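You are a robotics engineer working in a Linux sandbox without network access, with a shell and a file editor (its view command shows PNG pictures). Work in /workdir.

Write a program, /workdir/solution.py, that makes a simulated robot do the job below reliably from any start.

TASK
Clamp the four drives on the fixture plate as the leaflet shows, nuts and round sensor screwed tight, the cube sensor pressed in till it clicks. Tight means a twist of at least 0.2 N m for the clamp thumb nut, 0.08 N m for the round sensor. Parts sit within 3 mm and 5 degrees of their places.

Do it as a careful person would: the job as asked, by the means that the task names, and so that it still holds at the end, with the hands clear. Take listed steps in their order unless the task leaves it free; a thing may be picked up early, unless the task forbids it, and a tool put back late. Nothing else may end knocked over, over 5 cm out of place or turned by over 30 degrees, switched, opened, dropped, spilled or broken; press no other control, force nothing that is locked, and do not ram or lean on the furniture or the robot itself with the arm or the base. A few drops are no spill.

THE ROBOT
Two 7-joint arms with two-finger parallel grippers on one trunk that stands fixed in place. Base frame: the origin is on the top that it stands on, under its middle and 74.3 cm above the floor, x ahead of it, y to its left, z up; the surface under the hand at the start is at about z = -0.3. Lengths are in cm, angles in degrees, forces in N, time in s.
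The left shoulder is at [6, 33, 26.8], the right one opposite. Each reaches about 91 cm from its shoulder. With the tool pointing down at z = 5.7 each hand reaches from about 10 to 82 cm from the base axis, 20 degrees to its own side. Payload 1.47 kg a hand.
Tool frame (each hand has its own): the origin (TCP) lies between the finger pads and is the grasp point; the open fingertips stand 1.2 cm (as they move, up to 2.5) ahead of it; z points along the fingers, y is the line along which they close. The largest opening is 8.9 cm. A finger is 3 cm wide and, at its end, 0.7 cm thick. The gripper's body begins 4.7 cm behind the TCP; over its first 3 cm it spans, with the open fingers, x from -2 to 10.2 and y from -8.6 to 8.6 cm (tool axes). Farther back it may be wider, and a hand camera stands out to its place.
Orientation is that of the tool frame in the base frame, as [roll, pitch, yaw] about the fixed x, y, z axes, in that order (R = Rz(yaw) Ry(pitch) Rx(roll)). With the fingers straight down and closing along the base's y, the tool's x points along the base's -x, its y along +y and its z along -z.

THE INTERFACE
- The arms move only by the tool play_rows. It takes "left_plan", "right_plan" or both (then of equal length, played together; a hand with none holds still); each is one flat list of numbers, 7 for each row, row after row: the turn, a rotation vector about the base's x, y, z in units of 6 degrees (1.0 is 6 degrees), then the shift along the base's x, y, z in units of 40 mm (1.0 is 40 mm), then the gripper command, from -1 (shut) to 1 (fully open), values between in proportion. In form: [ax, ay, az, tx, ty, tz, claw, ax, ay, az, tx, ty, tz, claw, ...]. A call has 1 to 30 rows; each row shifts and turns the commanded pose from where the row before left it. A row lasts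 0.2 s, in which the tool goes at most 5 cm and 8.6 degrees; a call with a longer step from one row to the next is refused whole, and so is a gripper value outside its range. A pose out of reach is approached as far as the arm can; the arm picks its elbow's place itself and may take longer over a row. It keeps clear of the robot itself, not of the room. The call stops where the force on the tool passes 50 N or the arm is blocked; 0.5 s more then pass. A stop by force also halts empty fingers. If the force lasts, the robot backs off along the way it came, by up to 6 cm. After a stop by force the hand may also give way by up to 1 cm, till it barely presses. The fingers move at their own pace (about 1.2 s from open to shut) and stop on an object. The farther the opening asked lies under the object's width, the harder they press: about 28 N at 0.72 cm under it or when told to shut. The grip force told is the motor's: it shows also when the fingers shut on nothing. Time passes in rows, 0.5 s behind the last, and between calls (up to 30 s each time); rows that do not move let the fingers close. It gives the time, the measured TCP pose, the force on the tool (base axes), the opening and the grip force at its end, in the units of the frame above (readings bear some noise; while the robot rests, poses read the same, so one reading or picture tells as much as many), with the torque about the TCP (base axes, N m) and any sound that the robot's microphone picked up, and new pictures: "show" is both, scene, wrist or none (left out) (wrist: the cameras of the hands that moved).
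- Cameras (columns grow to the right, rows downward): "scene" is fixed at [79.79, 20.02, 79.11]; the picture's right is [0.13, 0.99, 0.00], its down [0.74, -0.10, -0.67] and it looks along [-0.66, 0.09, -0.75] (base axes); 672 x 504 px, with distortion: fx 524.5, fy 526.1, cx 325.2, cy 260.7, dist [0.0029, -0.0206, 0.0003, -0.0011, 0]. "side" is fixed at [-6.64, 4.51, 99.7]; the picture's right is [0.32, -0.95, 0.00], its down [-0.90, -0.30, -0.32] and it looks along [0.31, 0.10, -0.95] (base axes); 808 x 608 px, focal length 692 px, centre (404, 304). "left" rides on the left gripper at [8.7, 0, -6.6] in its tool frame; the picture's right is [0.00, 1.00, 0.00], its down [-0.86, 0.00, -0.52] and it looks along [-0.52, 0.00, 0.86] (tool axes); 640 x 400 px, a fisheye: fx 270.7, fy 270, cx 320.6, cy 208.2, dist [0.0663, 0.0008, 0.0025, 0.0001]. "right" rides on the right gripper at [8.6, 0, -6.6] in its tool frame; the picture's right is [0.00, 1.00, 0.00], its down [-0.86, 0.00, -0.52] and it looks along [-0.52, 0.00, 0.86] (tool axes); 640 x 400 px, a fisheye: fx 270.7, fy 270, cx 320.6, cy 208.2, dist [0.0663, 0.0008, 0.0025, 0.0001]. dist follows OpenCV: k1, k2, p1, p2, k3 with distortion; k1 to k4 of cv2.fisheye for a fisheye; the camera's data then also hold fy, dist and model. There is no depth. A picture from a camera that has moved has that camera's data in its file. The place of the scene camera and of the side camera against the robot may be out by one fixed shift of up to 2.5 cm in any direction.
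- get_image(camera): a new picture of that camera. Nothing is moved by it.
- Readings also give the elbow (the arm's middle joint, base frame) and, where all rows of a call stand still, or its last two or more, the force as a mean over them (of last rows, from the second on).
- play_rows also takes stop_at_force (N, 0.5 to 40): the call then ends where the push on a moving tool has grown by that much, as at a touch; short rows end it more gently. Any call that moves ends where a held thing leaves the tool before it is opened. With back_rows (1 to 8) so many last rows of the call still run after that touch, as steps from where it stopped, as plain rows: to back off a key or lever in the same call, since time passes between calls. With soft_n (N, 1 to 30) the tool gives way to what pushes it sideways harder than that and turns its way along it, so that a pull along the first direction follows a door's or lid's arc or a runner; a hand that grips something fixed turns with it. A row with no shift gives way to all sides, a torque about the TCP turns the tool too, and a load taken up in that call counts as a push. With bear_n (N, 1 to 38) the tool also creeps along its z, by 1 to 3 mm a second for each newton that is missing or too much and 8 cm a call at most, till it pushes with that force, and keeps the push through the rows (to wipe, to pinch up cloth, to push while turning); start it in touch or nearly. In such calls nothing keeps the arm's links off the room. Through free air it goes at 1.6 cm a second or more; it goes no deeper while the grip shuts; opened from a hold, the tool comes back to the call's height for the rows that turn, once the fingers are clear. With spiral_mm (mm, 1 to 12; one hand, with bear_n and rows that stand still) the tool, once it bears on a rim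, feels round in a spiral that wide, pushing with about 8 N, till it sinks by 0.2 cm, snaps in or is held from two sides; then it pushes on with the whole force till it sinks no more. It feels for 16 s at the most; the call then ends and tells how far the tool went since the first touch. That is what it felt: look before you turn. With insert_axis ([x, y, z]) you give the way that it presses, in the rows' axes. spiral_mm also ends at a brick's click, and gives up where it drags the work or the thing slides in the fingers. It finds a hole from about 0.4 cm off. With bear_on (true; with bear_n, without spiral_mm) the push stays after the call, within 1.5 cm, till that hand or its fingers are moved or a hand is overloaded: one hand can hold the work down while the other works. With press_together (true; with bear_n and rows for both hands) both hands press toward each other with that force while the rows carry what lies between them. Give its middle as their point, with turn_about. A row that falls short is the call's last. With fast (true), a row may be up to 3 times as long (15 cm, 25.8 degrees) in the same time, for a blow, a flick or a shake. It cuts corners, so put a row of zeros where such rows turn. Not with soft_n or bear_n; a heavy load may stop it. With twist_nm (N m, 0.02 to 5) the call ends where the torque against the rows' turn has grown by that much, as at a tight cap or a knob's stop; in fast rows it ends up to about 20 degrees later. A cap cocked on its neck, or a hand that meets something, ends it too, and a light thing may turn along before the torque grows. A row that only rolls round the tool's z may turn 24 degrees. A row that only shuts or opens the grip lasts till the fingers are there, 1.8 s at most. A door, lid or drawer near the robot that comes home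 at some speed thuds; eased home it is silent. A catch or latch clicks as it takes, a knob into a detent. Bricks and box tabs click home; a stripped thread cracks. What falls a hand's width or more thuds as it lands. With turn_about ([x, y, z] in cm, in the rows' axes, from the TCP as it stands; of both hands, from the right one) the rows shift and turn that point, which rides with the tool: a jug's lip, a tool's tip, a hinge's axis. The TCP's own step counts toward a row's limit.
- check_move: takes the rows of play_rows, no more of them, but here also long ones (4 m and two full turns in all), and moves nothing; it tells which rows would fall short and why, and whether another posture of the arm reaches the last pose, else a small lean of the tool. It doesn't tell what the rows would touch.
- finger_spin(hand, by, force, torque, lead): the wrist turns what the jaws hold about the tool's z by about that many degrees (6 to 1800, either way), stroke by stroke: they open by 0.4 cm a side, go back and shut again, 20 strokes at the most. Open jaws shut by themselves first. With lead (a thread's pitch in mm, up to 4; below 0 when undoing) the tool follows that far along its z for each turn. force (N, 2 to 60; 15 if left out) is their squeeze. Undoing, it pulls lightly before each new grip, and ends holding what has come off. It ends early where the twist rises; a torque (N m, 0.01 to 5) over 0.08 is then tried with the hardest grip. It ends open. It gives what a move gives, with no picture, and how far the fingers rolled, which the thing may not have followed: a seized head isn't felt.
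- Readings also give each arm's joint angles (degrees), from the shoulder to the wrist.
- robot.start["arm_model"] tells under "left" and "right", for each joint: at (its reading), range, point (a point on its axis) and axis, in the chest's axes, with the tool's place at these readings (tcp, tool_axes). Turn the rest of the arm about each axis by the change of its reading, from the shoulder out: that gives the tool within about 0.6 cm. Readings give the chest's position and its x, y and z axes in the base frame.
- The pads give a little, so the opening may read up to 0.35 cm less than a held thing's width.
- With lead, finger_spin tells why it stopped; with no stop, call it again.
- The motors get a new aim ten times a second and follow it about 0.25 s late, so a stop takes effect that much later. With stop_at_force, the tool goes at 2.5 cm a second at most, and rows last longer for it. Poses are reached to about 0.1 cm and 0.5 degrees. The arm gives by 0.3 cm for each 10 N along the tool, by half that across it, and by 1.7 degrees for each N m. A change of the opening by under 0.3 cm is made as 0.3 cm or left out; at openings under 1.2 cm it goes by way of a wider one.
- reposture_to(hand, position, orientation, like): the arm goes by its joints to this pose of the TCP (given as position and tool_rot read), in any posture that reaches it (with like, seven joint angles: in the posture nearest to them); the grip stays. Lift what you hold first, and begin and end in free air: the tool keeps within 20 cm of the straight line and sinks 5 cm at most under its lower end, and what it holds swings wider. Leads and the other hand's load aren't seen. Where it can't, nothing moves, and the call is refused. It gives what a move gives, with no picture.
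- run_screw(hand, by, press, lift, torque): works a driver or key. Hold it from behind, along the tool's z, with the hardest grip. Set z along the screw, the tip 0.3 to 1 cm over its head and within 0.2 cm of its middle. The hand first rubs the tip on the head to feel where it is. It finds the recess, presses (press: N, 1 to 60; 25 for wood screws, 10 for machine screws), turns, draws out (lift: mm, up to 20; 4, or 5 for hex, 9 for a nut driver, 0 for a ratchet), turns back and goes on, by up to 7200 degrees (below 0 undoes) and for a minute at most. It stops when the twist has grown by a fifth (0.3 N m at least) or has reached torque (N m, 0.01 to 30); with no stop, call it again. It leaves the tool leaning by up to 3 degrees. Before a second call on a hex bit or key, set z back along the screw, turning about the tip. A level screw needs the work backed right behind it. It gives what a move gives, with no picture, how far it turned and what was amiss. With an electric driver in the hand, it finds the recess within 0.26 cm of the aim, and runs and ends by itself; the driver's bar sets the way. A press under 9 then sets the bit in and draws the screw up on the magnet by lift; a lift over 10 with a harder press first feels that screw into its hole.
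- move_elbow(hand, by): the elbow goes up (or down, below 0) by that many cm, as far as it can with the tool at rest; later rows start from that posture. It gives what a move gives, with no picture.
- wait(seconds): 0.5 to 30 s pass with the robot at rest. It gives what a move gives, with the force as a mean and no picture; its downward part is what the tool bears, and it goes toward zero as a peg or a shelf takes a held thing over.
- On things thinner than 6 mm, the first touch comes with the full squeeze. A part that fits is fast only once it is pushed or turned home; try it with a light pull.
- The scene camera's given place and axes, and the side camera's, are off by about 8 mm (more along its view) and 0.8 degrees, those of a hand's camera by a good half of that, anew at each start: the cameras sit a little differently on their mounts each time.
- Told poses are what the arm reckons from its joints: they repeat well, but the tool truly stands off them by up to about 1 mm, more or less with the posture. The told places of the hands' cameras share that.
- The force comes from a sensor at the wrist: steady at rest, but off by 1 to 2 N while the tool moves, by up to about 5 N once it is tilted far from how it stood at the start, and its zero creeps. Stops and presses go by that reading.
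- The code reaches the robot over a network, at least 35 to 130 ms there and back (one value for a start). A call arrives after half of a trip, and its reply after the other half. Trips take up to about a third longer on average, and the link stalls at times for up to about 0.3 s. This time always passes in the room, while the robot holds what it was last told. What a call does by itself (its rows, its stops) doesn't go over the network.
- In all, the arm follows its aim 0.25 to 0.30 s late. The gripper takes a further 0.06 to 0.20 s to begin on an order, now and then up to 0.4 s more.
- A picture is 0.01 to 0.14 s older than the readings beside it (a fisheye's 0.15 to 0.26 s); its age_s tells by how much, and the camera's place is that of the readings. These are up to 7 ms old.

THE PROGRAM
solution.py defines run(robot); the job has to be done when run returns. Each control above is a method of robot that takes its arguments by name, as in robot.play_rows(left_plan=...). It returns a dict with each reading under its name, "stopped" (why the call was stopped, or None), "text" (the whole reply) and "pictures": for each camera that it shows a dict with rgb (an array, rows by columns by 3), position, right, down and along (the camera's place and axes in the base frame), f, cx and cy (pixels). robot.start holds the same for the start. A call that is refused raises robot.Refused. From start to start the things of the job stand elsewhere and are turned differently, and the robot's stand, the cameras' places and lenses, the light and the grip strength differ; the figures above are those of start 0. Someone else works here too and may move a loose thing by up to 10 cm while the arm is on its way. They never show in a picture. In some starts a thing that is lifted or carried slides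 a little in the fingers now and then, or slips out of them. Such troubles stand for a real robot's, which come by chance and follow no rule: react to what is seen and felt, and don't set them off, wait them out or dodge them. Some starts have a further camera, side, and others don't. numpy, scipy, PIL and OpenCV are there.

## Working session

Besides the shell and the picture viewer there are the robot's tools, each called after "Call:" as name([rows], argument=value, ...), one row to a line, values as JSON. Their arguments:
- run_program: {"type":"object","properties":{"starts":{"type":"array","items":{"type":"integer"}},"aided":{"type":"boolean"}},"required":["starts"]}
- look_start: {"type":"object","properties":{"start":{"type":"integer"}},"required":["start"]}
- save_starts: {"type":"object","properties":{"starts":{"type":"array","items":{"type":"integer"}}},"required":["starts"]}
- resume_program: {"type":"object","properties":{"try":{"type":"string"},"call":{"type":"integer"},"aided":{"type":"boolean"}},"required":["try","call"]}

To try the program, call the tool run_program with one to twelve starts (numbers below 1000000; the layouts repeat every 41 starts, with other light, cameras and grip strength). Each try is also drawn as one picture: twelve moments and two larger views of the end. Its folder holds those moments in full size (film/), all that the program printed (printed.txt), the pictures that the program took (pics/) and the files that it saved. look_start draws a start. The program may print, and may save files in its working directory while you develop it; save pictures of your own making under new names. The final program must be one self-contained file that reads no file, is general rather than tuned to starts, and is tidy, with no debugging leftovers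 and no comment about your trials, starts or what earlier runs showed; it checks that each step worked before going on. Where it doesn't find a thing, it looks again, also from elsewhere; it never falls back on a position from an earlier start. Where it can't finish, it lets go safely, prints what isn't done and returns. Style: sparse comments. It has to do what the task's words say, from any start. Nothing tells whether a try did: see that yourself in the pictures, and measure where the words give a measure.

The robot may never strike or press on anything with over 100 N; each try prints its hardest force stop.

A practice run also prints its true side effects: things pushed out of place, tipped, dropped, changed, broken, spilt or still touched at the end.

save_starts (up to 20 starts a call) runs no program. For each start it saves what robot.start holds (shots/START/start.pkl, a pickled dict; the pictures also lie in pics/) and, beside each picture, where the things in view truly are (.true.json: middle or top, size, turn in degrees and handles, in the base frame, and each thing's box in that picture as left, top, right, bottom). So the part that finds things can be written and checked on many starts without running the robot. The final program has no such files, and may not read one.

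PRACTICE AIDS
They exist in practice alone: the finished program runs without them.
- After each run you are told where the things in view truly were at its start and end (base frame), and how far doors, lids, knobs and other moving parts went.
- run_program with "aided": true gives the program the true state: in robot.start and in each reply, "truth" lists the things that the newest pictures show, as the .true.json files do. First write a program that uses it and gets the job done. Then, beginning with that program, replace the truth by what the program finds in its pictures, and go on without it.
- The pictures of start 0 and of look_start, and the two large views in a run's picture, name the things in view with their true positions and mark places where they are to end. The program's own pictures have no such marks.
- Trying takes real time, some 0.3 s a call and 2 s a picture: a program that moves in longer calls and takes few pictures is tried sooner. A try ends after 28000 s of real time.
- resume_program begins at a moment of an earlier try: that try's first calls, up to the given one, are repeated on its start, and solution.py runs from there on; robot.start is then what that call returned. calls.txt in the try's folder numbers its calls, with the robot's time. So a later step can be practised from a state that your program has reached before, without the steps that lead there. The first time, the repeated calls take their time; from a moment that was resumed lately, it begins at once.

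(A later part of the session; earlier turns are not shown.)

```bash
cd /workdir && cat src/a_*.py src/b_*.py src/f_*.py
```

```text
"""Builds the drive fixture: round sensor, combs, drives, sleeves, bar, nuts, cube sensor.

Lengths are in cm. A pose is a 4 x 4 matrix in the base frame unless it says otherwise.
"""
import contextlib
import copy
import functools
import itertools

import cv2
import numpy as np
from scipy import ndimage
from scipy.spatial.transform import Rotation

X, Y, Z = np.eye(3)
SIDES = (Z, X, -X, Y, -Y, -Z)
HANDS = ("left", "right")


# ---------------------------------------------------------------- geometry

def unit(v):
    v = np.asarray(v, float)
    return v / (np.linalg.norm(v, axis=-1, keepdims=True) + 1e-12)


def norm(v):
    return np.linalg.norm(v, axis=-1)


def pose(p=(0, 0, 0), R=np.eye(3)):
    T = np.eye(4)
    T[:3, :3], T[:3, 3] = R, p
    return T


def shift(x=0.0, y=0.0, z=0.0):
    return pose((x, y, z))


def turn(axis, degrees):
    return pose(R=Rotation.from_rotvec(unit(axis) * np.radians(degrees)).as_matrix())


def flat(x, y, z, yaw):
    return shift(x, y, z) @ turn(Z, yaw)


def inv(T):
    return pose(-T[:3, :3].T @ T[:3, 3], T[:3, :3].T)


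def apply(T, P):
    return np.asarray(P, float) @ T[:3, :3].T + T[:3, 3]


def about(point, T):
    return pose(point) @ T @ pose(-np.asarray(point))


def twist(x):
    return pose(x[:3], Rotation.from_rotvec(x[3:6]).as_matrix())


def untwist(T):
    return np.r_[T[:3, 3], Rotation.from_matrix(T[:3, :3]).as_rotvec()]


def yaw_of(T):
    return np.degrees(np.arctan2(T[1, 0], T[0, 0]))


def tilt_of(T):
    return np.degrees(np.arccos(np.clip(T[2, 2], -1, 1)))


def wrap(degrees, period=360.0):
    return (degrees + period / 2) % period - period / 2


def gap(A, B):
    """Distance and angle between two poses."""
    x = untwist(inv(A) @ B)
    return norm(x[:3]), np.degrees(norm(x[3:]))


def blend(A, B, share):
    return A @ twist(untwist(inv(A) @ B) * share)


def side_up(T):
    return max(SIDES, key=lambda side: side @ T[2, :3])


def is_level(T):
    return np.abs(T[2, :3]).max() > 1 - 1e-7


DOWN = turn(Y, 180)
from a_geom import *  #dev


# ---------------------------------------------------------------- arm model

def spin(axis, angles):
    """Rotation matrices about a coordinate axis (1 is y, 2 is z)."""
    c, s = np.cos(angles), np.sin(angles)
    R = np.zeros(np.shape(angles) + (3, 3))
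    i, j = (axis + 1) % 3, (axis + 2) % 3
    R[..., axis, axis], R[..., i, i], R[..., j, j], R[..., j, i], R[..., i, j] = 1, c, c, s, -s
    return R


def beads(a, b, radius, count):
    return np.c_[np.linspace(a, b, count), np.full(count, radius)]


# Spheres (x, y, z, radius) that wrap each link, from its joint, with all joints at zero.
LINK_SPHERES = {
    0: beads((0, 0, 0), (0, -3, 0), 5.6, 2),
    1: np.r_[beads((0, -7, 0), (0, -7, 9), 5.3, 3), beads((0, -3, 12), (0, 0, 16), 5.3, 2)],
    2: np.r_[beads((0, 0, -8), (3, 0, -2), 5.0, 2), beads((5.25, 0, 0), (5.25, 3, 0), 5.0, 2)],
    3: np.r_[beads((0, 7, 0), (-6, 6, 8), 4.7, 3), beads((-7.75, 1, 10), (-7.75, 0, 15), 4.7, 2)],
    4: np.r_[beads((0, 0, -15), (0, -2, -11), 4.4, 2), beads((0, -6, -7), (0, -6, 0), 3.9, 3)],
    5: np.r_[beads((0, 0, 0), (-7.6, 0, -0.5), 4.7, 3), beads((-7.6, 0, 3), (-7.6, 0, 8), 4.4, 2)],
}
HAND_SPHERES = np.array([[0, 0, -13, 4.8], [0, 2, -8.5, 4.0], [0, -2, -8.5, 4.0], [8.7, 0, -8.2, 2.6],
                         [-4.4, 0, -10.2, 2.7], [0, 6, -5.5, 2.6], [0, -6, -5.5, 2.6], [0, 0, -0.5, 3.3]])


class Arm:
    """Forward and inverse kinematics of one arm, from the model that the robot tells."""

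    def __init__(self, model, chest):
        P, A = np.array(model["point"], float), unit(model["axis"])
        tool = pose(model["tcp"], np.array(model["tool_axes"]).T)
        for i, angle in enumerate(model["at"]):
            back = about(P[i], turn(A[i], -angle))
            P[i + 1:], A[i + 1:], tool = apply(back, P[i + 1:]), A[i + 1:] @ back[:3, :3].T, back @ tool
        self.axis = np.abs(A).argmax(1)
        self.sign = np.sign(A[np.arange(7), self.axis])
        self.shoulder = P[0] + chest
        self.offsets = np.diff(np.r_[P, [tool[:3, 3]]], axis=0) * [1, 0, 1]
        self.tool = np.round(tool[:3, :3])
        self.low, self.high = np.array(model["range"], float).T

    def frames(self, Q):
        Q = np.radians(np.atleast_2d(Q)) * self.sign
        R, p = np.eye(3), np.tile(self.shoulder, (len(Q), 1))
        turns, points = [], [p]
        for i in range(7):
            R = R @ spin(self.axis[i], Q[:, i])
            p = p + R @ self.offsets[i]
            turns.append(R)
            points.append(p)
        return turns + [R @ self.tool], points

    def forward(self, q):
        R, p = self.frames(q)
        return pose(p[7][0], R[7][0])

    def spheres(self, Q):
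        """Centres, radii and link numbers of the spheres that wrap the arm and its hand."""
        R, p = self.frames(Q)
        sets = {**LINK_SPHERES, 7: HAND_SPHERES}
        centres = [s[:, :3] @ R[k].transpose(0, 2, 1) + p[k][:, None] for k, s in sets.items()]
        return (np.concatenate(centres, 1), np.concatenate([s[:, 3] for s in sets.values()]),
                np.concatenate([np.full(len(s), k) for k, s in sets.items()]))

    def slack(self, Q):
        return np.minimum(Q - self.low, self.high - Q)

    def solve(self, T, step=6.0):
        """All postures that reach a pose, sampled along the last joint."""
        q7 = np.tile(np.radians(np.arange(self.low[6] + 1, self.high[6], step)), 4)
        side, flip = (np.repeat(v, len(q7) // 4) for v in ([1, 1, -1, -1], [1, -1, 1, -1]))
        R7 = T[:3, :3] @ self.tool.T
        R6 = R7 @ spin(2, -q7)
        reach = T[:3, 3] - R7 @ self.offsets[6] - R6 @ self.offsets[5] - self.shoulder
        upper, fore = self.offsets[1] + self.offsets[2], self.offsets[3]
        with np.errstate(invalid="ignore"):
            bend = np.arccos(((reach ** 2).sum(1) - upper @ upper - fore @ fore) / (2 * norm(upper) * norm(fore)))
            q4 = bend + np.arctan2(upper[0], upper[2]) - np.arctan2(fore[0], fore[2])
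            a = upper @ spin(1, q4) + fore
            b = np.einsum("nji,nj->ni", R6, reach)
            q6 = side * np.arccos(a[:, 2] / np.hypot(b[:, 0], b[:, 2])) - np.arctan2(b[:, 0], b[:, 2])
            b = np.einsum("nij,nj->ni", spin(1, q6), b)
            q5 = np.arctan2(a[:, 1], a[:, 0]) - np.arctan2(b[:, 1], b[:, 0])
            R3 = R6 @ spin(1, -q6) @ spin(2, -q5) @ spin(1, -q4)
            q2 = flip * np.arccos(R3[:, 2, 2])
        q1 = np.arctan2(flip * R3[:, 1, 2], flip * R3[:, 0, 2])
        q3 = np.arctan2(flip * R3[:, 2, 1], -flip * R3[:, 2, 0])
        Q = np.degrees(np.c_[q1, q2, q3, q4, q5, q6, q7]) * self.sign
        Q = wrap(Q[np.isfinite(Q).all(1)])
        return Q[self.slack(Q).min(1) > 0]

    def follow(self, Q, T, rounds=3):
        """The nearest postures that reach a pose close by."""
        Q = np.array(np.atleast_2d(Q), float)
        for _ in range(rounds):
            R, p = self.frames(Q)
            axes = np.stack([R[i][:, :, self.axis[i]] * self.sign[i] for i in range(7)], 1)
            J = np.concatenate([np.cross(axes, p[7][:, None] - np.stack(p[:7], 1)) / 30, axes], 2)
            miss = np.c_[(T[:3, 3] - p[7]) / 30, Rotation.from_matrix(T[:3, :3] @ R[7].transpose(0, 2, 1)).as_rotvec()]
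            Q += np.degrees(J @ np.linalg.solve(J.transpose(0, 2, 1) @ J + 1e-4 * np.eye(6), miss[..., None]))[..., 0]
        return Q, norm(miss) < 0.01
from d_vision import *  #dev


# ---------------------------------------------------------------- what stands where

class Part:
    def __init__(self, kind, name):
        self.kind, self.name, self.shape = kind, name, SHAPES[kind]
        self.pose = self.last_seen = None

    def lay(self, T):
        """Notes the pose; a round part that lies has its y up, and a sleeve that stands has its z up."""
        up = T[2, :3]
        if self.shape.is_round and abs(up[2]) < 0.7:
            T = T @ turn(Z, -np.degrees(np.arctan2(up[0], up[1])))
        elif self.kind == "sleeve" and up[2] < 0:
            T = T @ about(self.shape.centre, DOWN)
        self.pose = T
        self.last_seen = self.centre

    @property
    def centre(self):
        return apply(self.pose, self.shape.centre)

    def distance(self, P):
        local = apply(inv(self.pose), P)
        return np.min([body_distance(local - centre, half, is_round) for centre, half, is_round in self.shape.bodies], 0)


def body_distance(P, half, is_round):
    excess = np.abs(P) - half
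    if is_round:
        excess = np.stack([np.hypot(P[..., 0], P[..., 1]) - half[0], excess[..., 2]], -1)
    return norm(np.maximum(excess, 0)) + np.minimum(excess.max(-1), 0)


# The bench is mapped on a grid; rows run along x and columns along y.
CELL = 0.4
GRID_LOW = np.array([-6.0, -36.0])
GRID = np.stack(np.meshgrid(np.arange(-6, 66, CELL), np.arange(-36, 96, CELL), indexing="ij"), -1)
FLOORS = (0.0, BOARD_TOP, PLATE_TOP, BOSS_TOP)
HOLDER_FLOORS = {"sleeve": BOARD_TOP, **dict.fromkeys(DRIVES, RACK_FLOOR)}
CLUTTER_HEIGHT, LEAFLET_HEIGHT, LEAFLET_LEAN, LEAFLET_NEAREST = 4.0, 26.5, np.radians(30), 40.0
# The robot's mast and the feet of its arms: pose, half size, round.
ROBOT_BODIES = [(shift(0, 0, 4), (5.6, 5.6, 4.5), True), (shift(-1.8, 0, 9.8), (9.4, 2.8, 1.5), False),
                (shift(0, 0, 11) @ turn(Y, -15.3) @ shift(z=40), (2.4, 2.4, 40), True),
                (shift(-15, 0, 85), (12, 16, 14), False)]
for _y in (-33, 33):
    ROBOT_BODIES += [(shift(6, _y, 11), (5.2, 5.2, 11), True), (shift(5, _y, 0), (8.5, 6.5, 1.2), False)]


class World:
    """The known parts, the leaflets, and a map of whatever else stands on the bench."""

    def __init__(self):
        self.parts = []
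        self.level = -0.5
        self.leaflets = (LEAFLET_NEAREST - GRID[..., 0]) * np.cos(LEAFLET_LEAN)
        self.bench = self.clutter = self.bare = None

    def placed(self, without=()):
        return [p for p in self.parts if p.pose is not None and p not in without]

    def around(self, part):
        return [(p, p.pose) for p in self.placed([part])]

    @staticmethod
    def robot_distance(P):
        return np.min([body_distance(apply(inv(T), P), half, r) for T, half, r in ROBOT_BODIES], 0)

    @staticmethod
    def berth_distance(P):
        """To the space round the feet of its arms that the robot keeps the hands out of."""
        return np.hypot(P[..., 0] - 6, np.abs(P[..., 1]) - 33) - np.interp(P[..., 2], (6, 11), (7.6, 6.3))

    def leaflet_distance(self, P):
        height = P[..., 2] - self.level
        feet = P - height[..., None] * np.tan(LEAFLET_LEAN) * X
        return np.maximum(on_map(self.leaflets, feet), height - LEAFLET_HEIGHT)

    def part_distance(self, P, without=(), within=6.0):
        d = np.full(P.shape[:-1], within)
        for part in self.placed(without):
            close = norm(P - part.centre) < norm(part.shape.half) + within
            if close.any():
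                d[close] = np.minimum(d[close], part.distance(P[close]))
        return d

    def distance(self, P, without=(), within=6.0):
        """From points to the nearest thing on the bench; exact only up to `within`."""
        height, d = P[..., 2] - self.level, self.leaflet_distance(P)
        if self.clutter is None:
            return np.minimum(d, height - STUD_TOP - 1)
        low = height < STUD_TOP + 2 + within
        clutter = np.maximum(on_map(self.clutter, P[low]), height[low] - CLUTTER_HEIGHT)
        d[low] = np.min([d[low], clutter, self.part_distance(P[low], without, within)], 0)
        return d

    def supports(self, part, T):
        """Whether a part in this pose rests on the bench or on another part, and does not run through one."""
        P = apply(T, part.shape.skin)
        holders = ("plate", "rack", "comb", "board") if part.kind in HOLDER_FLOORS else ("plate",)
        if (self.part_distance(P, [p for p in self.parts if p is part or p.kind in holders]) < -0.15).mean() > 0.12:
            return False
        low = P[P[:, 2] < P[:, 2].mean()]
        height = low[:, 2].min() - self.level
        return (part.kind == "plate" or -0.4 < height < 0.4 + HOLDER_FLOORS.get(part.kind, 0)
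                or height > 0 and self.part_distance(low, [part]).min() < 0.3)

    def settled(self, shape, T):
        """The pose made level and put on a floor, where it nearly is so already."""
        up = side_up(T)
        straight = pose(R=Rotation.align_vectors([Z], [T[:3, :3] @ up])[0].as_matrix())
        level = about(apply(T, shape.centre), straight) @ T
        corners = apply(level, shape.corners)
        if norm(corners - apply(T, shape.corners)).max() > 0.2 or shape.is_round and not up[2]:
            return T
        drop = min(self.level + np.array(FLOORS) - corners[:, 2].min(), key=abs)
        return shift(z=drop) @ level if abs(drop) < 0.28 else level


def on_map(values, P):
    return ndimage.map_coordinates(values, np.moveaxis((P[..., :2] - GRID_LOW) / CELL, -1, 0), order=1, mode="nearest")
```

```bash
cd /workdir && cat src/k_*.py src/m_*.py
```

```text
from h_finding import *  #dev


# ---------------------------------------------------------------- choosing grasps

CARRY_HEIGHT = 14.0
SIGHT_LINE = np.linspace((8, 0, -6), (2.5, 0, -0.3), 9)
# How far the hand rolls to either side while it screws a part on, and with how little it can make do.
SWEEPS = {"round": (45, 30, 20, 10), "nut": (30,)}


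class Grasp:
    """A pose of the tool in a part's frame, given by where the fingertips end."""

    def __init__(self, tip, approach, closing, width, spare, cost):
        self.tool = pose(tip - approach * tip_reach(width), np.c_[np.cross(closing, approach), closing, approach])
        self.width, self.opening, self.cost = width, min(width + spare, FULL_OPENING), cost


# For upright parts: ways round, width, lowest height of the pads, spare opening, shifts along the pads, leans.
ANY_WAY = tuple(range(0, 360, 30))
HOLDS = {
    "comb": ((0, 180), 2.0, 1.1, (1.2, 0.7), (0, -2.6, 2.6), (0, -15, 15, -30, 30)),
    "bar": ((0, 180), 3.0, 0.25, (1.2, 0.7), (0, -2.5, 2.5), (0, -12, 12, -25, 25)),
    "sleeve": (ANY_WAY, 1.8, 4.6, (1.2,), (0,), (0, -20, 20)),
    "nut": (ANY_WAY, 2.66, 0.5, (1.2, 0.7), (0,), (0,)),
    "round": (ANY_WAY, 1.6, 1.0, (1.2,), (0,), (0,)),
    "cube": ((0, 90, 180, 270), 1.6, 0.75, (1.2,), (0,), (0,)),
    **dict.fromkeys(DRIVES, ((90, 270), 0.7, 4.7, (0.65,), (0, -2, 2), (0, -15, 15, -30, 30))),
}


def upright_grasps(part):
    ways, width, floor, spares, offsets, leans = HOLDS[part.kind]
    for way, spare, offset, lean in itertools.product(ways, spares, offsets, np.radians(leans)):
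        along, closing = turn(Z, way)[:3, :2].T
        yield Grasp(along * (offset + 0.7 * np.sin(lean)) + Z * (floor + 1.5 * abs(np.sin(lean))),
                    along * np.sin(lean) - Z * np.cos(lean), closing, width, spare,
                    1.2 * abs(offset) + 8 * abs(lean) + 3 * (spares[0] - spare))


def extent(shape, direction):
    reach = shape.corners @ direction
    return reach.min(), reach.max()


def turning_grasps(part, up, new_up):
    """Slanted grasps with which a part can be set down on another side."""
    (floor, top), (new_floor, new_top) = extent(part.shape, up), extent(part.shape, new_up)
    width = np.ptp(extent(part.shape, np.cross(up, new_up)))
    for side, slant, cost in ((1, 34, 0), (1, 27, 1.5), (-1, 56, 0.5), (-1, 63, 2)):
        s, c = np.sin(np.radians(slant)), np.cos(np.radians(slant))
        tip = (up * max(floor + 0.25 + 1.5 * s, (floor + top) / 2 - c, top - 3.5)
               + new_up * max(new_floor + 0.2 + 1.5 * c, (new_floor + new_top) / 2 - 1.5 * s - c))
        yield Grasp(tip, -c * up - s * new_up, side * np.cross(new_up, up), width, 1.2, cost)


def shifting_grasps(part, up):
    """Grasps that need only be good enough to carry a part, as it lies, to a better spot."""
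    shape = part.shape
    first = X if abs(up[2]) > 0.5 else Z
    floor, top = extent(shape, up)
    for way in ANY_WAY if shape.is_round and abs(up[2]) > 0.5 else (0, 90, 180, 270):
        along = apply(turn(up, way), first)
        closing = np.cross(up, along)
        sides, ends = extent(shape, closing), extent(shape, along)
        if np.ptp(sides) > 7.5:
            continue
        for depth, offset, lean in itertools.product((2.2, 0.9), (0, -1, 1), np.radians((0, -20, 20, -40, 40))):
            out = offset * np.clip(0.3 * np.ptp(ends), 1.0, 4.0)
            tip = (along * (np.mean(ends) + out + 0.7 * np.sin(lean)) + closing * np.mean(sides)
                   + up * (max(floor + 0.2, top - depth) + 1.5 * abs(np.sin(lean))))
            yield Grasp(tip, along * np.sin(lean) - up * np.cos(lean), closing, np.ptp(sides), 0.9,
                        2 * abs(offset) + 8 * abs(lean) + 2 * (depth < 1) + 3 * abs(closing[2]))


def raised(T, world, part=None, held=None):
    """The pose straight above at which the fingers, and what they hold, pass over everything."""
    lowest = T[2, 3] - 2.5 if part is None else apply(T @ held, part.shape.corners)[:, 2].min()
    return shift(z=max(world.level + CARRY_HEIGHT - lowest, 0)) @ T


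def crowding(world, T, grasp, without):
    """How tight the hand sits between other things; infinite where it does not fit."""
    cost = 0.0
    for P, least, ample, lowest in zip(hand_points((grasp.width, grasp.opening)), (0.12, 0.45), (0.6, 1.5), (0.0, 0.7)):
        P = apply(T, P)
        room = min(world.distance(P, without, 2.0).min(), world.robot_distance(P[::2]).min() - 0.2,
                   world.berth_distance(P).min())
        if room < least or P[:, 2].min() < world.level + lowest:
            return np.inf
        cost += 5 * max(0, 1 - room / ample) ** 2
    return cost + 2 * (world.part_distance(apply(T, SIGHT_LINE), without).min() < 0.6)


def swings(T, sweep):
    return [T @ turn(Z, a) for a in np.linspace(-sweep, sweep, 7)] if sweep else [T]


def tightness(hand, part, grasp, T, sweep):
    return max(crowding(hand.world, swing, grasp, [part]) for swing in swings(T, sweep))


def arm_strain(hand, part, grasp, T, sweep):
    return hand.postures([raised(T, hand.world, part, inv(grasp.tool)), T] + swings(T, 1.3 * sweep)[::6])[1].min(initial=np.inf)


def seat_sweep(hands, part, seats):
    """The widest of a part's sweeps for which there is room at a seat; None if no hand gets there."""
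    for sweep, grasp, seat in itertools.product(SWEEPS.get(part.kind, [0]), upright_grasps(part), seats):
        T = seat @ grasp.tool
        if np.isfinite(tightness(hands[0], part, grasp, T, sweep)):
            if any(np.isfinite(arm_strain(hand, part, grasp, T, sweep)) for hand in hands):
                return sweep
    return None


def choose(hands, part, grasps, goals, sweep=0, leads_on=None):
    """The best hand, grasp and goal for bringing a part to one of the goals (pose, cost), or None.

    Without `leads_on`, which has to approve of the goal, the first that works is taken.
    """
    world, options, known = hands[0].world, [], {}
    goals = [(goal, extra + gap(part.pose, goal)[1] / 150) for goal, extra in goals]
    for grasp in grasps:
        cost = grasp.cost + crowding(world, part.pose @ grasp.tool, grasp, [part])
        if np.isfinite(cost):
            options += [(cost + extra + i + 2 * len(hand.shunned), hand, grasp, goal)
                        for goal, extra in goals for i, hand in enumerate(hands)]

    def once(measure, hand, grasp, T, roll):
        key = (measure, hand, grasp.opening, roll, *T.round(2).ravel())
        if key not in known:
            known[key] = measure(hand, part, grasp, T, roll)
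        return known[key]

    best, least, verdicts = None, np.inf, {}
    for cost, hand, grasp, goal in sorted(options, key=lambda option: option[0]):
        for measure, user, where, roll in ((arm_strain, hand, part.pose, 0), (tightness, hands[0], goal, sweep),
                                           (arm_strain, hand, goal, sweep)):
            if cost < least - 1:
                cost += once(measure, user, grasp, where @ grasp.tool, roll)
        if cost < least - 1:
            if not leads_on:
                return hand, grasp, goal
            if id(goal) not in verdicts:
                verdicts[id(goal)] = leads_on(goal)
            if verdicts[id(goal)]:
                best, least = (hand, grasp, goal), cost
    return best


def next_sides(shape, up):
    """The sides to turn up next, on the shortest way to upright."""
    def can_turn(a, b):
        return abs(a @ b) < 0.5 and np.ptp(extent(shape, np.cross(a, b))) < 7.5

    return [Z] if can_turn(up, Z) else [side for side in SIDES if can_turn(up, side) and can_turn(side, Z)]


def bench_goals(world, part, up):
    """Poses on free spots of the bench with the given side up, and their costs."""
    P = on_grid(world.level + 0.3)[::3, ::3].reshape(-1, 3)
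    room = np.min([on_map(world.bare, P) - 1, world.part_distance(P, [part], 8.0), world.robot_distance(P) - 5, P[:, 0] - 10], 0)
    cost = 0.7 * (8 - room) + norm(P - part.last_seen) / 15
    spots, goals = [], []
    for i in np.argsort(np.where(room > 2.5, cost, np.inf))[:np.sum(room > 2.5)]:
        if len(spots) < 8 and all(norm(P[i] - P[j]) > 5 for j in spots):
            spots.append(i)
    for i, yaw in itertools.product(spots, ANY_WAY):
        T = flat(*P[i, :2], world.level, yaw) @ resting(part.shape, up)
        body = apply(T, part.shape.skin[::5])
        if min(world.distance(body, [part]).min(), on_map(world.bare, body).min()) > 1.2:
            goals.append((T, cost[i]))
    return goals


def plan(hands, part, seats, sweep, look_ahead=True):
    """The next move toward a seat: into it, onto another side, or else to a spot with more room."""
    world, up = hands[0].world, side_up(part.pose)

    def leads_on(goal):
        if any(goal is seat for seat in seats):
            return True
        here, part.pose = part.pose, goal
        found = plan(hands, part, seats, sweep, False)
        part.pose = here
        return found

    def moves():
        if up is Z:
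            yield upright_grasps(part), [(seat, 0) for seat in seats], sweep
        else:
            for side in next_sides(part.shape, up):
                yield turning_grasps(part, up, side), bench_goals(world, part, side), 0
        if look_ahead:
            yield shifting_grasps(part, up), bench_goals(world, part, up), 0

    return next(filter(None, (choose(hands, part, *move, look_ahead and leads_on) for move in moves())), None)
from k_grasps import *  #dev


# ---------------------------------------------------------------- the leaflet's steps

FASTENED = ("round", "nut", "cube")


class Step:
    """A part, its seat on another part, the ways round that it fits, and how far over the seat it meets its guide."""

    def __init__(self, part, base, seat, ways, entry):
        self.part, self.base, self.entry = part, base, entry
        self.seats = [seat @ turn(Z, way) for way in ways]
        self.fastened = part.kind not in FASTENED
        self.done, self.hunches, self.sweep = False, [], 0

    def misfit(self):
        """How far the part is beside its seat, over it, and turned from it."""
        places = [inv(self.base.pose @ seat) @ self.part.pose for seat in self.seats]
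        angle = tilt_of(places[0]) if self.part.shape.is_round else min(gap(np.eye(4), T)[1] for T in places)
        return norm(places[0][:2, 3]), places[0][2, 3], angle

    def sits(self, height=0.28):
        aside, over, angle = self.misfit()
        return aside < 0.3 and -0.4 < over < height and angle < 5


def leaflet_steps(plate):
    bar, bar_seat = Part("bar", "clamp bar"), SLEEVE_SEAT + SLEEVE_LENGTH
    pairs = (("first", -1), ("second", 1))
    return [
        Step(Part("round", "round sensor"), plate, shift(*BOSS, BOSS_TOP), range(0, 360, 10), BOSS_STUD_TOP - BOSS_TOP),
        *(Step(Part("comb", f"{nth} comb"), plate, flat(0, side * POCKET_Y, PLATE_TOP, 90 + 90 * side), [0], RIM_TOP - PLATE_TOP)
          for nth, side in pairs),
        *(Step(Part(colour, f"{colour} drive"), plate, shift(x, 0, PLATE_TOP + SLOT_FLOOR), [0], 3 - SLOT_FLOOR)
          for colour, x in zip(DRIVES, SLOTS)),
        *(Step(Part("sleeve", f"{nth} sleeve"), plate, shift(side * STUD_X, 0, SLEEVE_SEAT), ANY_WAY, STUD_TOP - SLEEVE_SEAT)
          for nth, side in pairs),
        Step(bar, plate, shift(z=bar_seat), (0, 180), STUD_TOP - bar_seat),
        *(Step(Part("nut", f"{nth} thumb nut"), plate, shift(side * STUD_X, 0, bar_seat + BAR_THICKNESS), ANY_WAY,
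               STUD_TOP - bar_seat - BAR_THICKNESS) for nth, side in pairs),
        Step(Part("cube", "cube sensor"), bar, shift(z=BAR_THICKNESS), (0, 90, 180, 270), CLIP_TOP - BAR_THICKNESS),
    ]


# ---------------------------------------------------------------- keeping track of the parts

# Where each camera goes for the first look round: x, y, z, heading, lean.
SURVEY = {
    "right": [(26, -12, 36, 10, 12), (26, -4, 36, -70, 14), (45, -8, 36, 180, 5), (34, 12, 34, 120, 8), (22, 2, 34, 60, 14)],
    "left": [(28, 60, 38, 10, 12), (33, 44, 38, -85, 14), (46, 40, 38, 180, 5), (44, 16, 36, 160, 5), (32, 16, 36, 80, 14),
             (24, 8, 36, -10, 12)],
}


def camera_pose(x, y, z, heading, lean):
    return flat(x, y, z, heading) @ DOWN @ turn(Y, lean) @ shift(-8.6, 0, 6.5)


class Scout:
    """Finds the parts, and finds them again when they are not where they were."""

    def __init__(self, world, hands, plate, steps):
        self.world, self.hands, self.plate, self.steps = world, hands, plate, steps

    def tour(self):
        views = []
        for name, stations in SURVEY.items():
            hand = next(hand for hand in self.hands if hand.name == name)
            for station in stations:
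                with contextlib.suppress(NoWay):
                    hand.travel([camera_pose(*station)])
                    views.append(self.open_look(hand))
        return views

    @staticmethod
    def open_look(hand):
        if not hand.load and hand.asked < FULL_OPENING:
            hand.grip(FULL_OPENING)
        return hand.look()

    def circle(self, point, count=4):
        """Views of a place from several sides."""
        def stations(hand):
            found = []
            for heading in range(-180, 180, 45):
                out = turn(Z, heading)[:2, 0]
                poses = (camera_pose(*(point[:2] - radius * out), self.world.level + 27, heading, 6) for radius in (15, 10, 4))
                poses = (raised(T, self.world, hand.load, hand.held) for T in poses)
                found += itertools.islice((T for T in poses if hand.postures([T])[1].min(initial=np.inf) < 8), 1)
            return hand, found

        loaded = [hand for hand in self.hands if hand.load]
        hand, poses = max(map(stations, loaded or self.hands), key=lambda option: min(len(option[1]), 6))
        poses = [poses[i] for i in sorted({i * len(poses) // count for i in range(count * bool(poses))})]
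        views = []
        while poses:
            nearest = int(np.argmin([np.abs(hand.postures([T])[0][0] - hand.joints).max() for T in poses]))
            with contextlib.suppress(NoWay):
                hand.travel([poses.pop(nearest)])
                views.append(self.open_look(hand))
        return views

    def survey(self):
        world, views = self.world, self.tour()
        calibrate(views)
        outline_bench(Census(views, world))
        end = GRID[world.bench, 1].max()
        if end > 55:
            views += self.circle(np.array([28, end - 13]))
        census = Census(views, world)
        outline_bench(census)
        if not census.find(self.plate, [Z], [0.0]):
            self.locate(self.plate)
        census = Census(views, world)
        for kind, stock in STOCK.items():
            full, holder = Part(f"full {kind}", kind), Part(kind, kind)
            world.parts.append(holder)
            if census.find(full, [Z], [0.0]):
                holder.lay(full.pose)
                for item, place in stock:
                    next(p for p in world.parts if p.kind == item and p.pose is None).lay(full.pose @ place)
        for part in sorted(world.parts, key=lambda p: -p.shape.half.max()):
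            if part.pose is None and not census.find(part, LOOKS[part.kind][2][:1], [0.0, BOARD_TOP]):
                census.find(part, LOOKS[part.kind][2], FLOORS)
        map_bench(census)

    def fit(self, part, views, T, aside, up=0.0):
        size, up = part.shape.half.max(), max(up, 0.005 if is_level(T) else 0.08)
        tilt = min(4.0, 30 * up / size)
        others = self.world.around(part) + [view.load for view in views[-1:] if view.load]
        spread = leeway(aside, up, tilt, min(8.0, 50 * aside / size))
        return Fit(best_views(views, part.shape, T, others, 4), part.shape, T, spread, others)

    def follow(self, part, views, aside, up=0.0):
        """Refines a resting part's pose; tells whether the views show it there."""
        fit = self.fit(part, views, part.pose, aside, up)
        if fit.evidence < 6 or not confirms(part, fit):
            return False
        self.move(part, fit.pose)
        return True

    def move(self, part, T):
        """Notes a new pose; what is built on the plate goes along with it."""
        T = self.world.settled(part.shape, T)
        if part is self.plate:
            for step in self.steps:
                if step.done:
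                    step.part.lay(T @ inv(part.pose) @ step.part.pose)
        part.lay(T)

    def review(self, sought, views, near, hunches):
        """Checks the loose parts round a place, and searches the views for those that are gone."""
        world, built, gone = self.world, [step.part for step in self.steps if step.done], {}
        for part in world.parts:
            if part is sought or part not in built and part.pose is not None and (near is None or norm((part.centre - near)[:2]) < 16):
                poses = [T for T in [part.pose] + (hunches if part is sought else []) if T is not None]
                best = max((self.fit(part, views, T, 0.25, 0.3 * (part is sought)) for T in poses),
                           key=lambda fit: likeness(part, fit), default=None)
                if best and best.evidence > 15 and confirms(part, best):
                    self.move(part, best.pose)
                elif part is sought or best.evidence > 40:
                    gone[part], part.pose = part.pose, None
        census = Census(views, world)
        for part, old in sorted(gone.items(), key=lambda item: -item[0].shape.half.max()):
            found = census.find(part, LOOKS[part.kind][2], FLOORS, None if near is None else part.last_seen)
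            if part is self.plate and old is not None:
                new, part.pose = part.pose, old
                self.move(part, new if found else old)
            gone[part] = found
        if gone.get(sought, True) and sought is not self.plate:
            sought.lay(settle_double(views, sought, sought.pose, world.around(sought)).pose)
        return gone.get(sought, True)

    def locate(self, part, hunches=()):
        """Looks for a part round where it was last seen, then all over the bench."""
        near = part.last_seen
        if near is not None:
            views = self.circle(near)
            if len(views) > 1 and self.review(part, views, near, list(hunches)):
                return
        if any(hand.load for hand in self.hands) or not self.review(part, self.tour(), None, list(hunches)):
            raise Trouble(f"the {part.name} is not to be seen")

    def sight_load(self, hand, view):
        """Refines how the held part sits between the pads, where its weight can make it slide."""
        shape, T, axes = hand.load.shape, view.tool @ hand.held, view.tool[:3, :3]
        close = Fit([view], shape, T, leeway((0.06, 0.03), 0.01, (0.1, 0.4), 0.2, axes))
        spread = leeway((0.06, 0.01), 0.06, (0.1, 1.5), 0.1, axes)
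        wide = Fit([view], shape, pose(0.2 * axes @ hand.sag) @ close.pose, np.c_[spread, np.r_[0.3 * axes @ hand.sag, 0, 0, 0]])
        slid = wide.edges > close.edges + 0.03 and wide.total > close.total
        best = wide if slid else close
        if best.edges < 0.4:
            best = Fit([view], shape, T, leeway((0.35, 0.02), 0.35, (0.2, 7), 0.2, axes))
        if best.edges > 0.4:
            hand.held = inv(view.tool) @ best.pose
        self.note = close, wide, slid  #dev
```

```bash
cd /workdir && cat src/n_*.py
```

```text
from m_looking import *  #dev


# ---------------------------------------------------------------- doing the job

# Sideways offsets, along and across the pads, at which a part is offered to its seat.
PROBES = [(0, 0), (0, 0), (0.12, 0), (-0.12, 0), (0, 0.1), (0, -0.1), (0.25, 0), (-0.25, 0),
          (0.15, 0.18), (-0.15, -0.18), (0.15, -0.18), (-0.15, 0.18), (0.4, 0), (-0.4, 0)]
# Torque, lead in mm, most turns.
THREADS = {"round": (0.12, 0.6, 7), "nut": (0.3, 1.1, 11)}
MOST_PUSH = 44.0


class Job:
    def __init__(self, robot):
        self.world, readings = World(), dict(robot.start)
        self.hands = left, right = [Hand(robot, name, readings, self.world) for name in HANDS]
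        left.other, right.other = right, left
        self.plate = Part("plate", "fixture plate")
        self.steps = leaflet_steps(self.plate)
        self.world.parts += [self.plate] + [step.part for step in self.steps]
        self.scout = Scout(self.world, self.hands, self.plate, self.steps)

    def above(self, hand, T):
        return raised(T, self.world, hand.load, hand.held)

    def withdraw(self, hand):
        """Rises from the work; an empty hand first slackens its fingers."""
        high = self.above(hand, hand.aim)
        if gap(high, hand.aim)[0] > 0.1:
            if not hand.load and hand.asked < hand.opening - 0.2:
                hand.grip(hand.opening + 0.7)
            hand.line(high, 8)

    def reach(self, hand, part, grasp):
        """Follows a part by sight till the fingers hold it."""
        def hover():
            return raised(part.pose @ grasp.tool, self.world, part, inv(grasp.tool))

        hand.travel([hover(), part.pose @ grasp.tool])
        hand.grip(grasp.opening)
        views = [hand.look()]
        if not self.scout.follow(part, views, 0.25):
            raise Trouble(f"the {part.name} is no longer where it was")
        out = part.pose[:3, :3] @ side_up(part.pose)
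        near = pose(4 * out) @ part.pose @ grasp.tool
        if not hand.feel(near):
            raise Trouble(f"something is in the way of the {part.name}")
        views.append(hand.look())
        before = part.centre
        if not self.scout.follow(part, views[1:], 0.25) or norm(part.centre - before) > 0.3:
            raise Trouble(f"the {part.name} is no longer where it was")
        self.scout.follow(part, views, 0.08)
        T = part.pose @ grasp.tool
        if not hand.feel(T) and gap(hand.pose, T)[0] > 0.3:
            raise Trouble(f"the fingers do not get round the {part.name}")
        miss = untwist(inv(hand.pose) @ T) * [1, 0, 1, 0, 1, 0]
        hand.grip(0)
        if abs(hand.opening - grasp.width) > 0.35:
            raise Trouble(f"the fingers did not close on the {part.name}")
        hand.load, hand.held, hand.load_width = part, twist(miss) @ inv(grasp.tool), hand.opening
        origin, part.pose, hand.sag = part.pose, None, -hand.pose[2, :3]
        return origin

    def lift(self, hand):
        if not hand.feel(shift(z=2.5) @ hand.aim, 38):
            raise Trouble(f"the {hand.load.name} is stuck")
        self.withdraw(hand)

    def bring(self, hand, place, base, entry, sweep=0):
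        """Carries the load to just over a place, given on a base part or else in the room; gives the tool's pose for it."""
        part = hand.load

        def target():
            return (base.pose @ place if base else place) @ inv(hand.held)

        def carry():
            hand.travel([self.above(hand, target()), target()] + swings(target(), 1.3 * sweep)[::6])
            return hand.look()

        views = [carry()]
        if base and not self.scout.follow(self.plate, views, 0.2):
            self.scout.locate(self.plate)
            views = [carry()]
        self.scout.sight_load(hand, views[0])
        if not hand.feel(shift(z=entry + 0.8) @ target()):
            raise Trouble(f"something is in the way of the {part.name}")
        views.append(hand.look())
        self.scout.sight_load(hand, views[1])
        if base and not self.scout.follow(base, views, 0.12 if base is self.plate else 0.05):
            raise Trouble(f"the {base.name} is no longer where it was")
        return target()

    def offer(self, hand, T, entry):
        """Lowers the load till it touches, and tries again a little aside while it only meets the rim."""
        threaded, bias = entry and hand.load.kind in THREADS, np.zeros(3)
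        for number, probe in enumerate(PROBES):
            offset = apply(turn(Z, yaw_of(T)), (*probe, 0))
            aimed = pose(offset + bias) @ T
            hand.feel(shift(z=max(hand.aim[2, 3] - T[2, 3], 0)) @ aimed, 8)
            hand.feel(shift(z=-0.5) @ aimed, 4 + (number > 1) * 4, 2.5 if entry > 5 else 1.5)
            miss = (hand.pose - T)[:3, 3] - offset
            if not threaded and miss[2] < (0.3 if 0 < entry < 1 else 0.6):
                return
            if threaded:
                hand.line(shift(z=-0.15) @ hand.aim)
            bias -= np.clip(miss, -0.1, 0.1) * [1, 1, 0]
            # A thread that has taken holds the part down.
            if not hand.feel(shift(z=0.6) @ hand.aim, 4 if threaded else 10, 1.5) and threaded and miss[2] < entry + 0.3:
                return
            if hand.load.kind == "round" and number > 1 and miss[2] < entry + 0.1: hand.feel(shift(z=-0.5) @ aimed, 4, 1.5); return  #dev
        raise Trouble(f"the {hand.load.name} does not go into its seat")

    def let_go(self, hand, opening, T=None):
        """Opens, draws back, and tells whether the part is seen to stay in the pose expected."""
        part, hand.load = hand.load, None
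        part.lay(hand.pose @ hand.held if T is None else T)
        return self.leave(hand, part, opening)

    def leave(self, hand, part, opening):
        hand.grip(opening)
        hand.feel(shift(z=4) @ hand.aim, 8)
        view = hand.look()
        if part.kind in FASTENED and self.plate.distance(part.centre) < 10:
            self.scout.follow(self.plate, [view], 0.15)
        stays = self.scout.follow(part, [view], 0.1, 0.2)
        self.withdraw(hand)
        return stays

    def set_down(self, hand, grasp, place):
        part = hand.load
        entry = 2.0 if part.kind in HOLDER_FLOORS and side_up(place) is Z else 0.0
        self.offer(hand, self.bring(hand, place, None, entry), entry)
        if not self.let_go(hand, grasp.opening):
            raise Trouble(f"the {part.name} did not stay as it was set down")

    def screw(self, hand, part, sweep):
        """Turns a part till it is tight; the round sensor in single strokes, which keep the hand off the stud."""
        torque, lead, turns = THREADS[part.kind]
        middle, rolled = hand.aim, 0.0
        while rolled < 360 * turns:
            stroke = 1080
            if part.kind == "round":
                stroke = 2 * sweep if rolled else sweep
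                if rolled:
                    hand.line(pose(hand.aim[:3, 3], (middle @ turn(Z, -sweep))[:3, :3]))
            reply = hand.call("finger_spin", hand=hand.name, by=stroke, torque=torque, lead=lead)
            hand.aim, hand.asked = hand.pose, hand.opening
            if reply["stopped"]:
                return "torque asked" in reply["stopped"]
            rolled += max(float(reply.get("fingers rolled", stroke)), 30)
        return False

    def press(self, hand):
        """Pushes ever harder till a click is heard, steering out the side force so that the push stays straight."""
        start, zero = hand.aim, hand.rest()
        for push in np.r_[np.arange(5, MOST_PUSH, 3), [MOST_PUSH] * 3]:
            if clicked(hand) or hand.pose[2, 3] < start[2, 3] - 0.35:
                break
            if not hand.line(pose((hand.rest() - zero - push * Z) * [0.022, 0.022, 0.035]) @ hand.aim):
                break
        hand.line(pose(hand.pose[:3, 3], start[:3, :3]), 3)
        return clicked(hand)

    def seat(self, hand, grasp, step, T):
        part, hand.heard = step.part, ""
        self.offer(hand, T, step.entry)
        hand.load = None
        part.lay(T @ hand.held)
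        if part.kind in THREADS:
            step.fastened = self.screw(hand, part, step.sweep)
        elif part.kind == "cube":
            step.fastened = self.press(hand) or self.press_from_above(hand, grasp, part)
        if not (self.leave(hand, part, max(grasp.opening, hand.asked)) and step.sits()):
            raise Trouble(f"the {part.name} is not seen in its seat")
        if not step.fastened:
            raise Trouble(f"the {part.name} is not fast yet")

    def press_from_above(self, hand, grasp, cube):
        """Presses with the fingertips on the cube's top, to either side of its pin."""
        hand.grip(grasp.opening)
        hand.feel(shift(z=2) @ hand.aim)
        hand.grip(0.9)
        return not hand.feel(shift(z=-2) @ hand.aim, 4, 1.0) and self.press(hand)

    def advance(self, step):
        """Makes the next move that brings a part toward its seat."""
        part, seats = step.part, [step.base.pose @ seat for seat in step.seats]
        started = part.kind in FASTENED and step.sits(step.entry)
        step.sweep = seat_sweep(self.hands, part, [part.pose] if started else seats)
        if step.sweep is None:
            raise Trouble(f"no hand can get at the seat of the {part.name}")
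        move = plan(self.hands, part, [part.pose] if started else seats, step.sweep, not started)
        if not move:
            raise Trouble(f"no hand can get at the {part.name}")
        hand, grasp, goal = move
        self.hands.sort(key=lambda other: other is not hand)
        seat, at = next((own for own, T in zip(step.seats, seats) if T is goal), None), part.pose
        step.hunches = [at]
        try:
            step.hunches = [self.reach(hand, part, grasp)]
            if started:
                return self.seat(hand, grasp, step, shift(z=seats[0][2, 3] - at[2, 3]) @ hand.aim)
            self.lift(hand)
            at = goal
            if seat is None:
                return self.set_down(hand, grasp, goal)
            self.seat(hand, grasp, step, self.bring(hand, seat, step.base, step.entry, step.sweep))
        except Trouble:
            hand.shunned.append(at @ grasp.tool)
            self.put_back(hand, grasp, step.hunches[0])
            raise

    def put_back(self, hand, grasp, origin):
        """Frees a hand of its load: where that came from, on a free spot, or at last straight below."""
        if hand.load:
            spots = sorted(bench_goals(self.world, hand.load, side_up(origin)), key=lambda goal: goal[1] + gap(goal[0], origin)[1] / 30)
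            places = (T for T, _ in spots if np.isfinite(crowding(self.world, T @ inv(hand.held), grasp, [])))
            for place in [origin, *itertools.islice(places, 4)]:
                if hand.load:
                    with contextlib.suppress(Trouble):
                        self.withdraw(hand)
                        self.set_down(hand, grasp, place)
        self.drop_gently(hand)

    def drop_gently(self, hand):
        if hand.load:
            hand.feel(shift(z=self.world.level - hand.aim[2, 3]) @ hand.aim)
            self.let_go(hand, hand.opening + 0.7)

    def do(self, step):
        part, troubles, unsure = step.part, 0, False
        for hand in self.hands:
            hand.shunned = []
        for _ in range(14):
            try:
                if unsure or part.pose is None:
                    seat = step.base.pose @ step.seats[0]
                    self.scout.locate(part, step.hunches + [seat, shift(z=min(step.entry, 1.0)) @ seat])
                    unsure = False
                if step.fastened and step.sits():
                    step.done = True
                    part.lay(min((step.base.pose @ seat for seat in step.seats), key=lambda T: gap(T, part.pose)[1]))
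                    return
                self.advance(step)
            except Trouble as trouble:
                print(f"Trying again: {trouble}.")
                troubles, unsure = troubles + 1, True
                with contextlib.suppress(NoWay):
                    self.withdraw(self.hands[0])
                if troubles > 6:
                    raise
        raise Trouble(f"the {part.name} does not get to its seat")

    def clear_away(self):
        for hand in self.hands:
            for action in (self.drop_gently, self.withdraw, Hand.park):
                with contextlib.suppress(Trouble):
                    action(hand)


def clicked(hand):
    return "snap" in hand.heard or "click" in hand.heard


def run(robot):
    job = Job(robot)
    try:
        job.scout.survey()
        for step in job.steps:
            job.do(step)
    except (Trouble, robot.Refused) as trouble:
        print(f"Stopping: {trouble}.")
    finally:
        job.clear_away()
    left = [step.part.name for step in job.steps if not step.done]
    print("Not done: " + ", ".join(left) + "." if left else "The fixture is built.")
```

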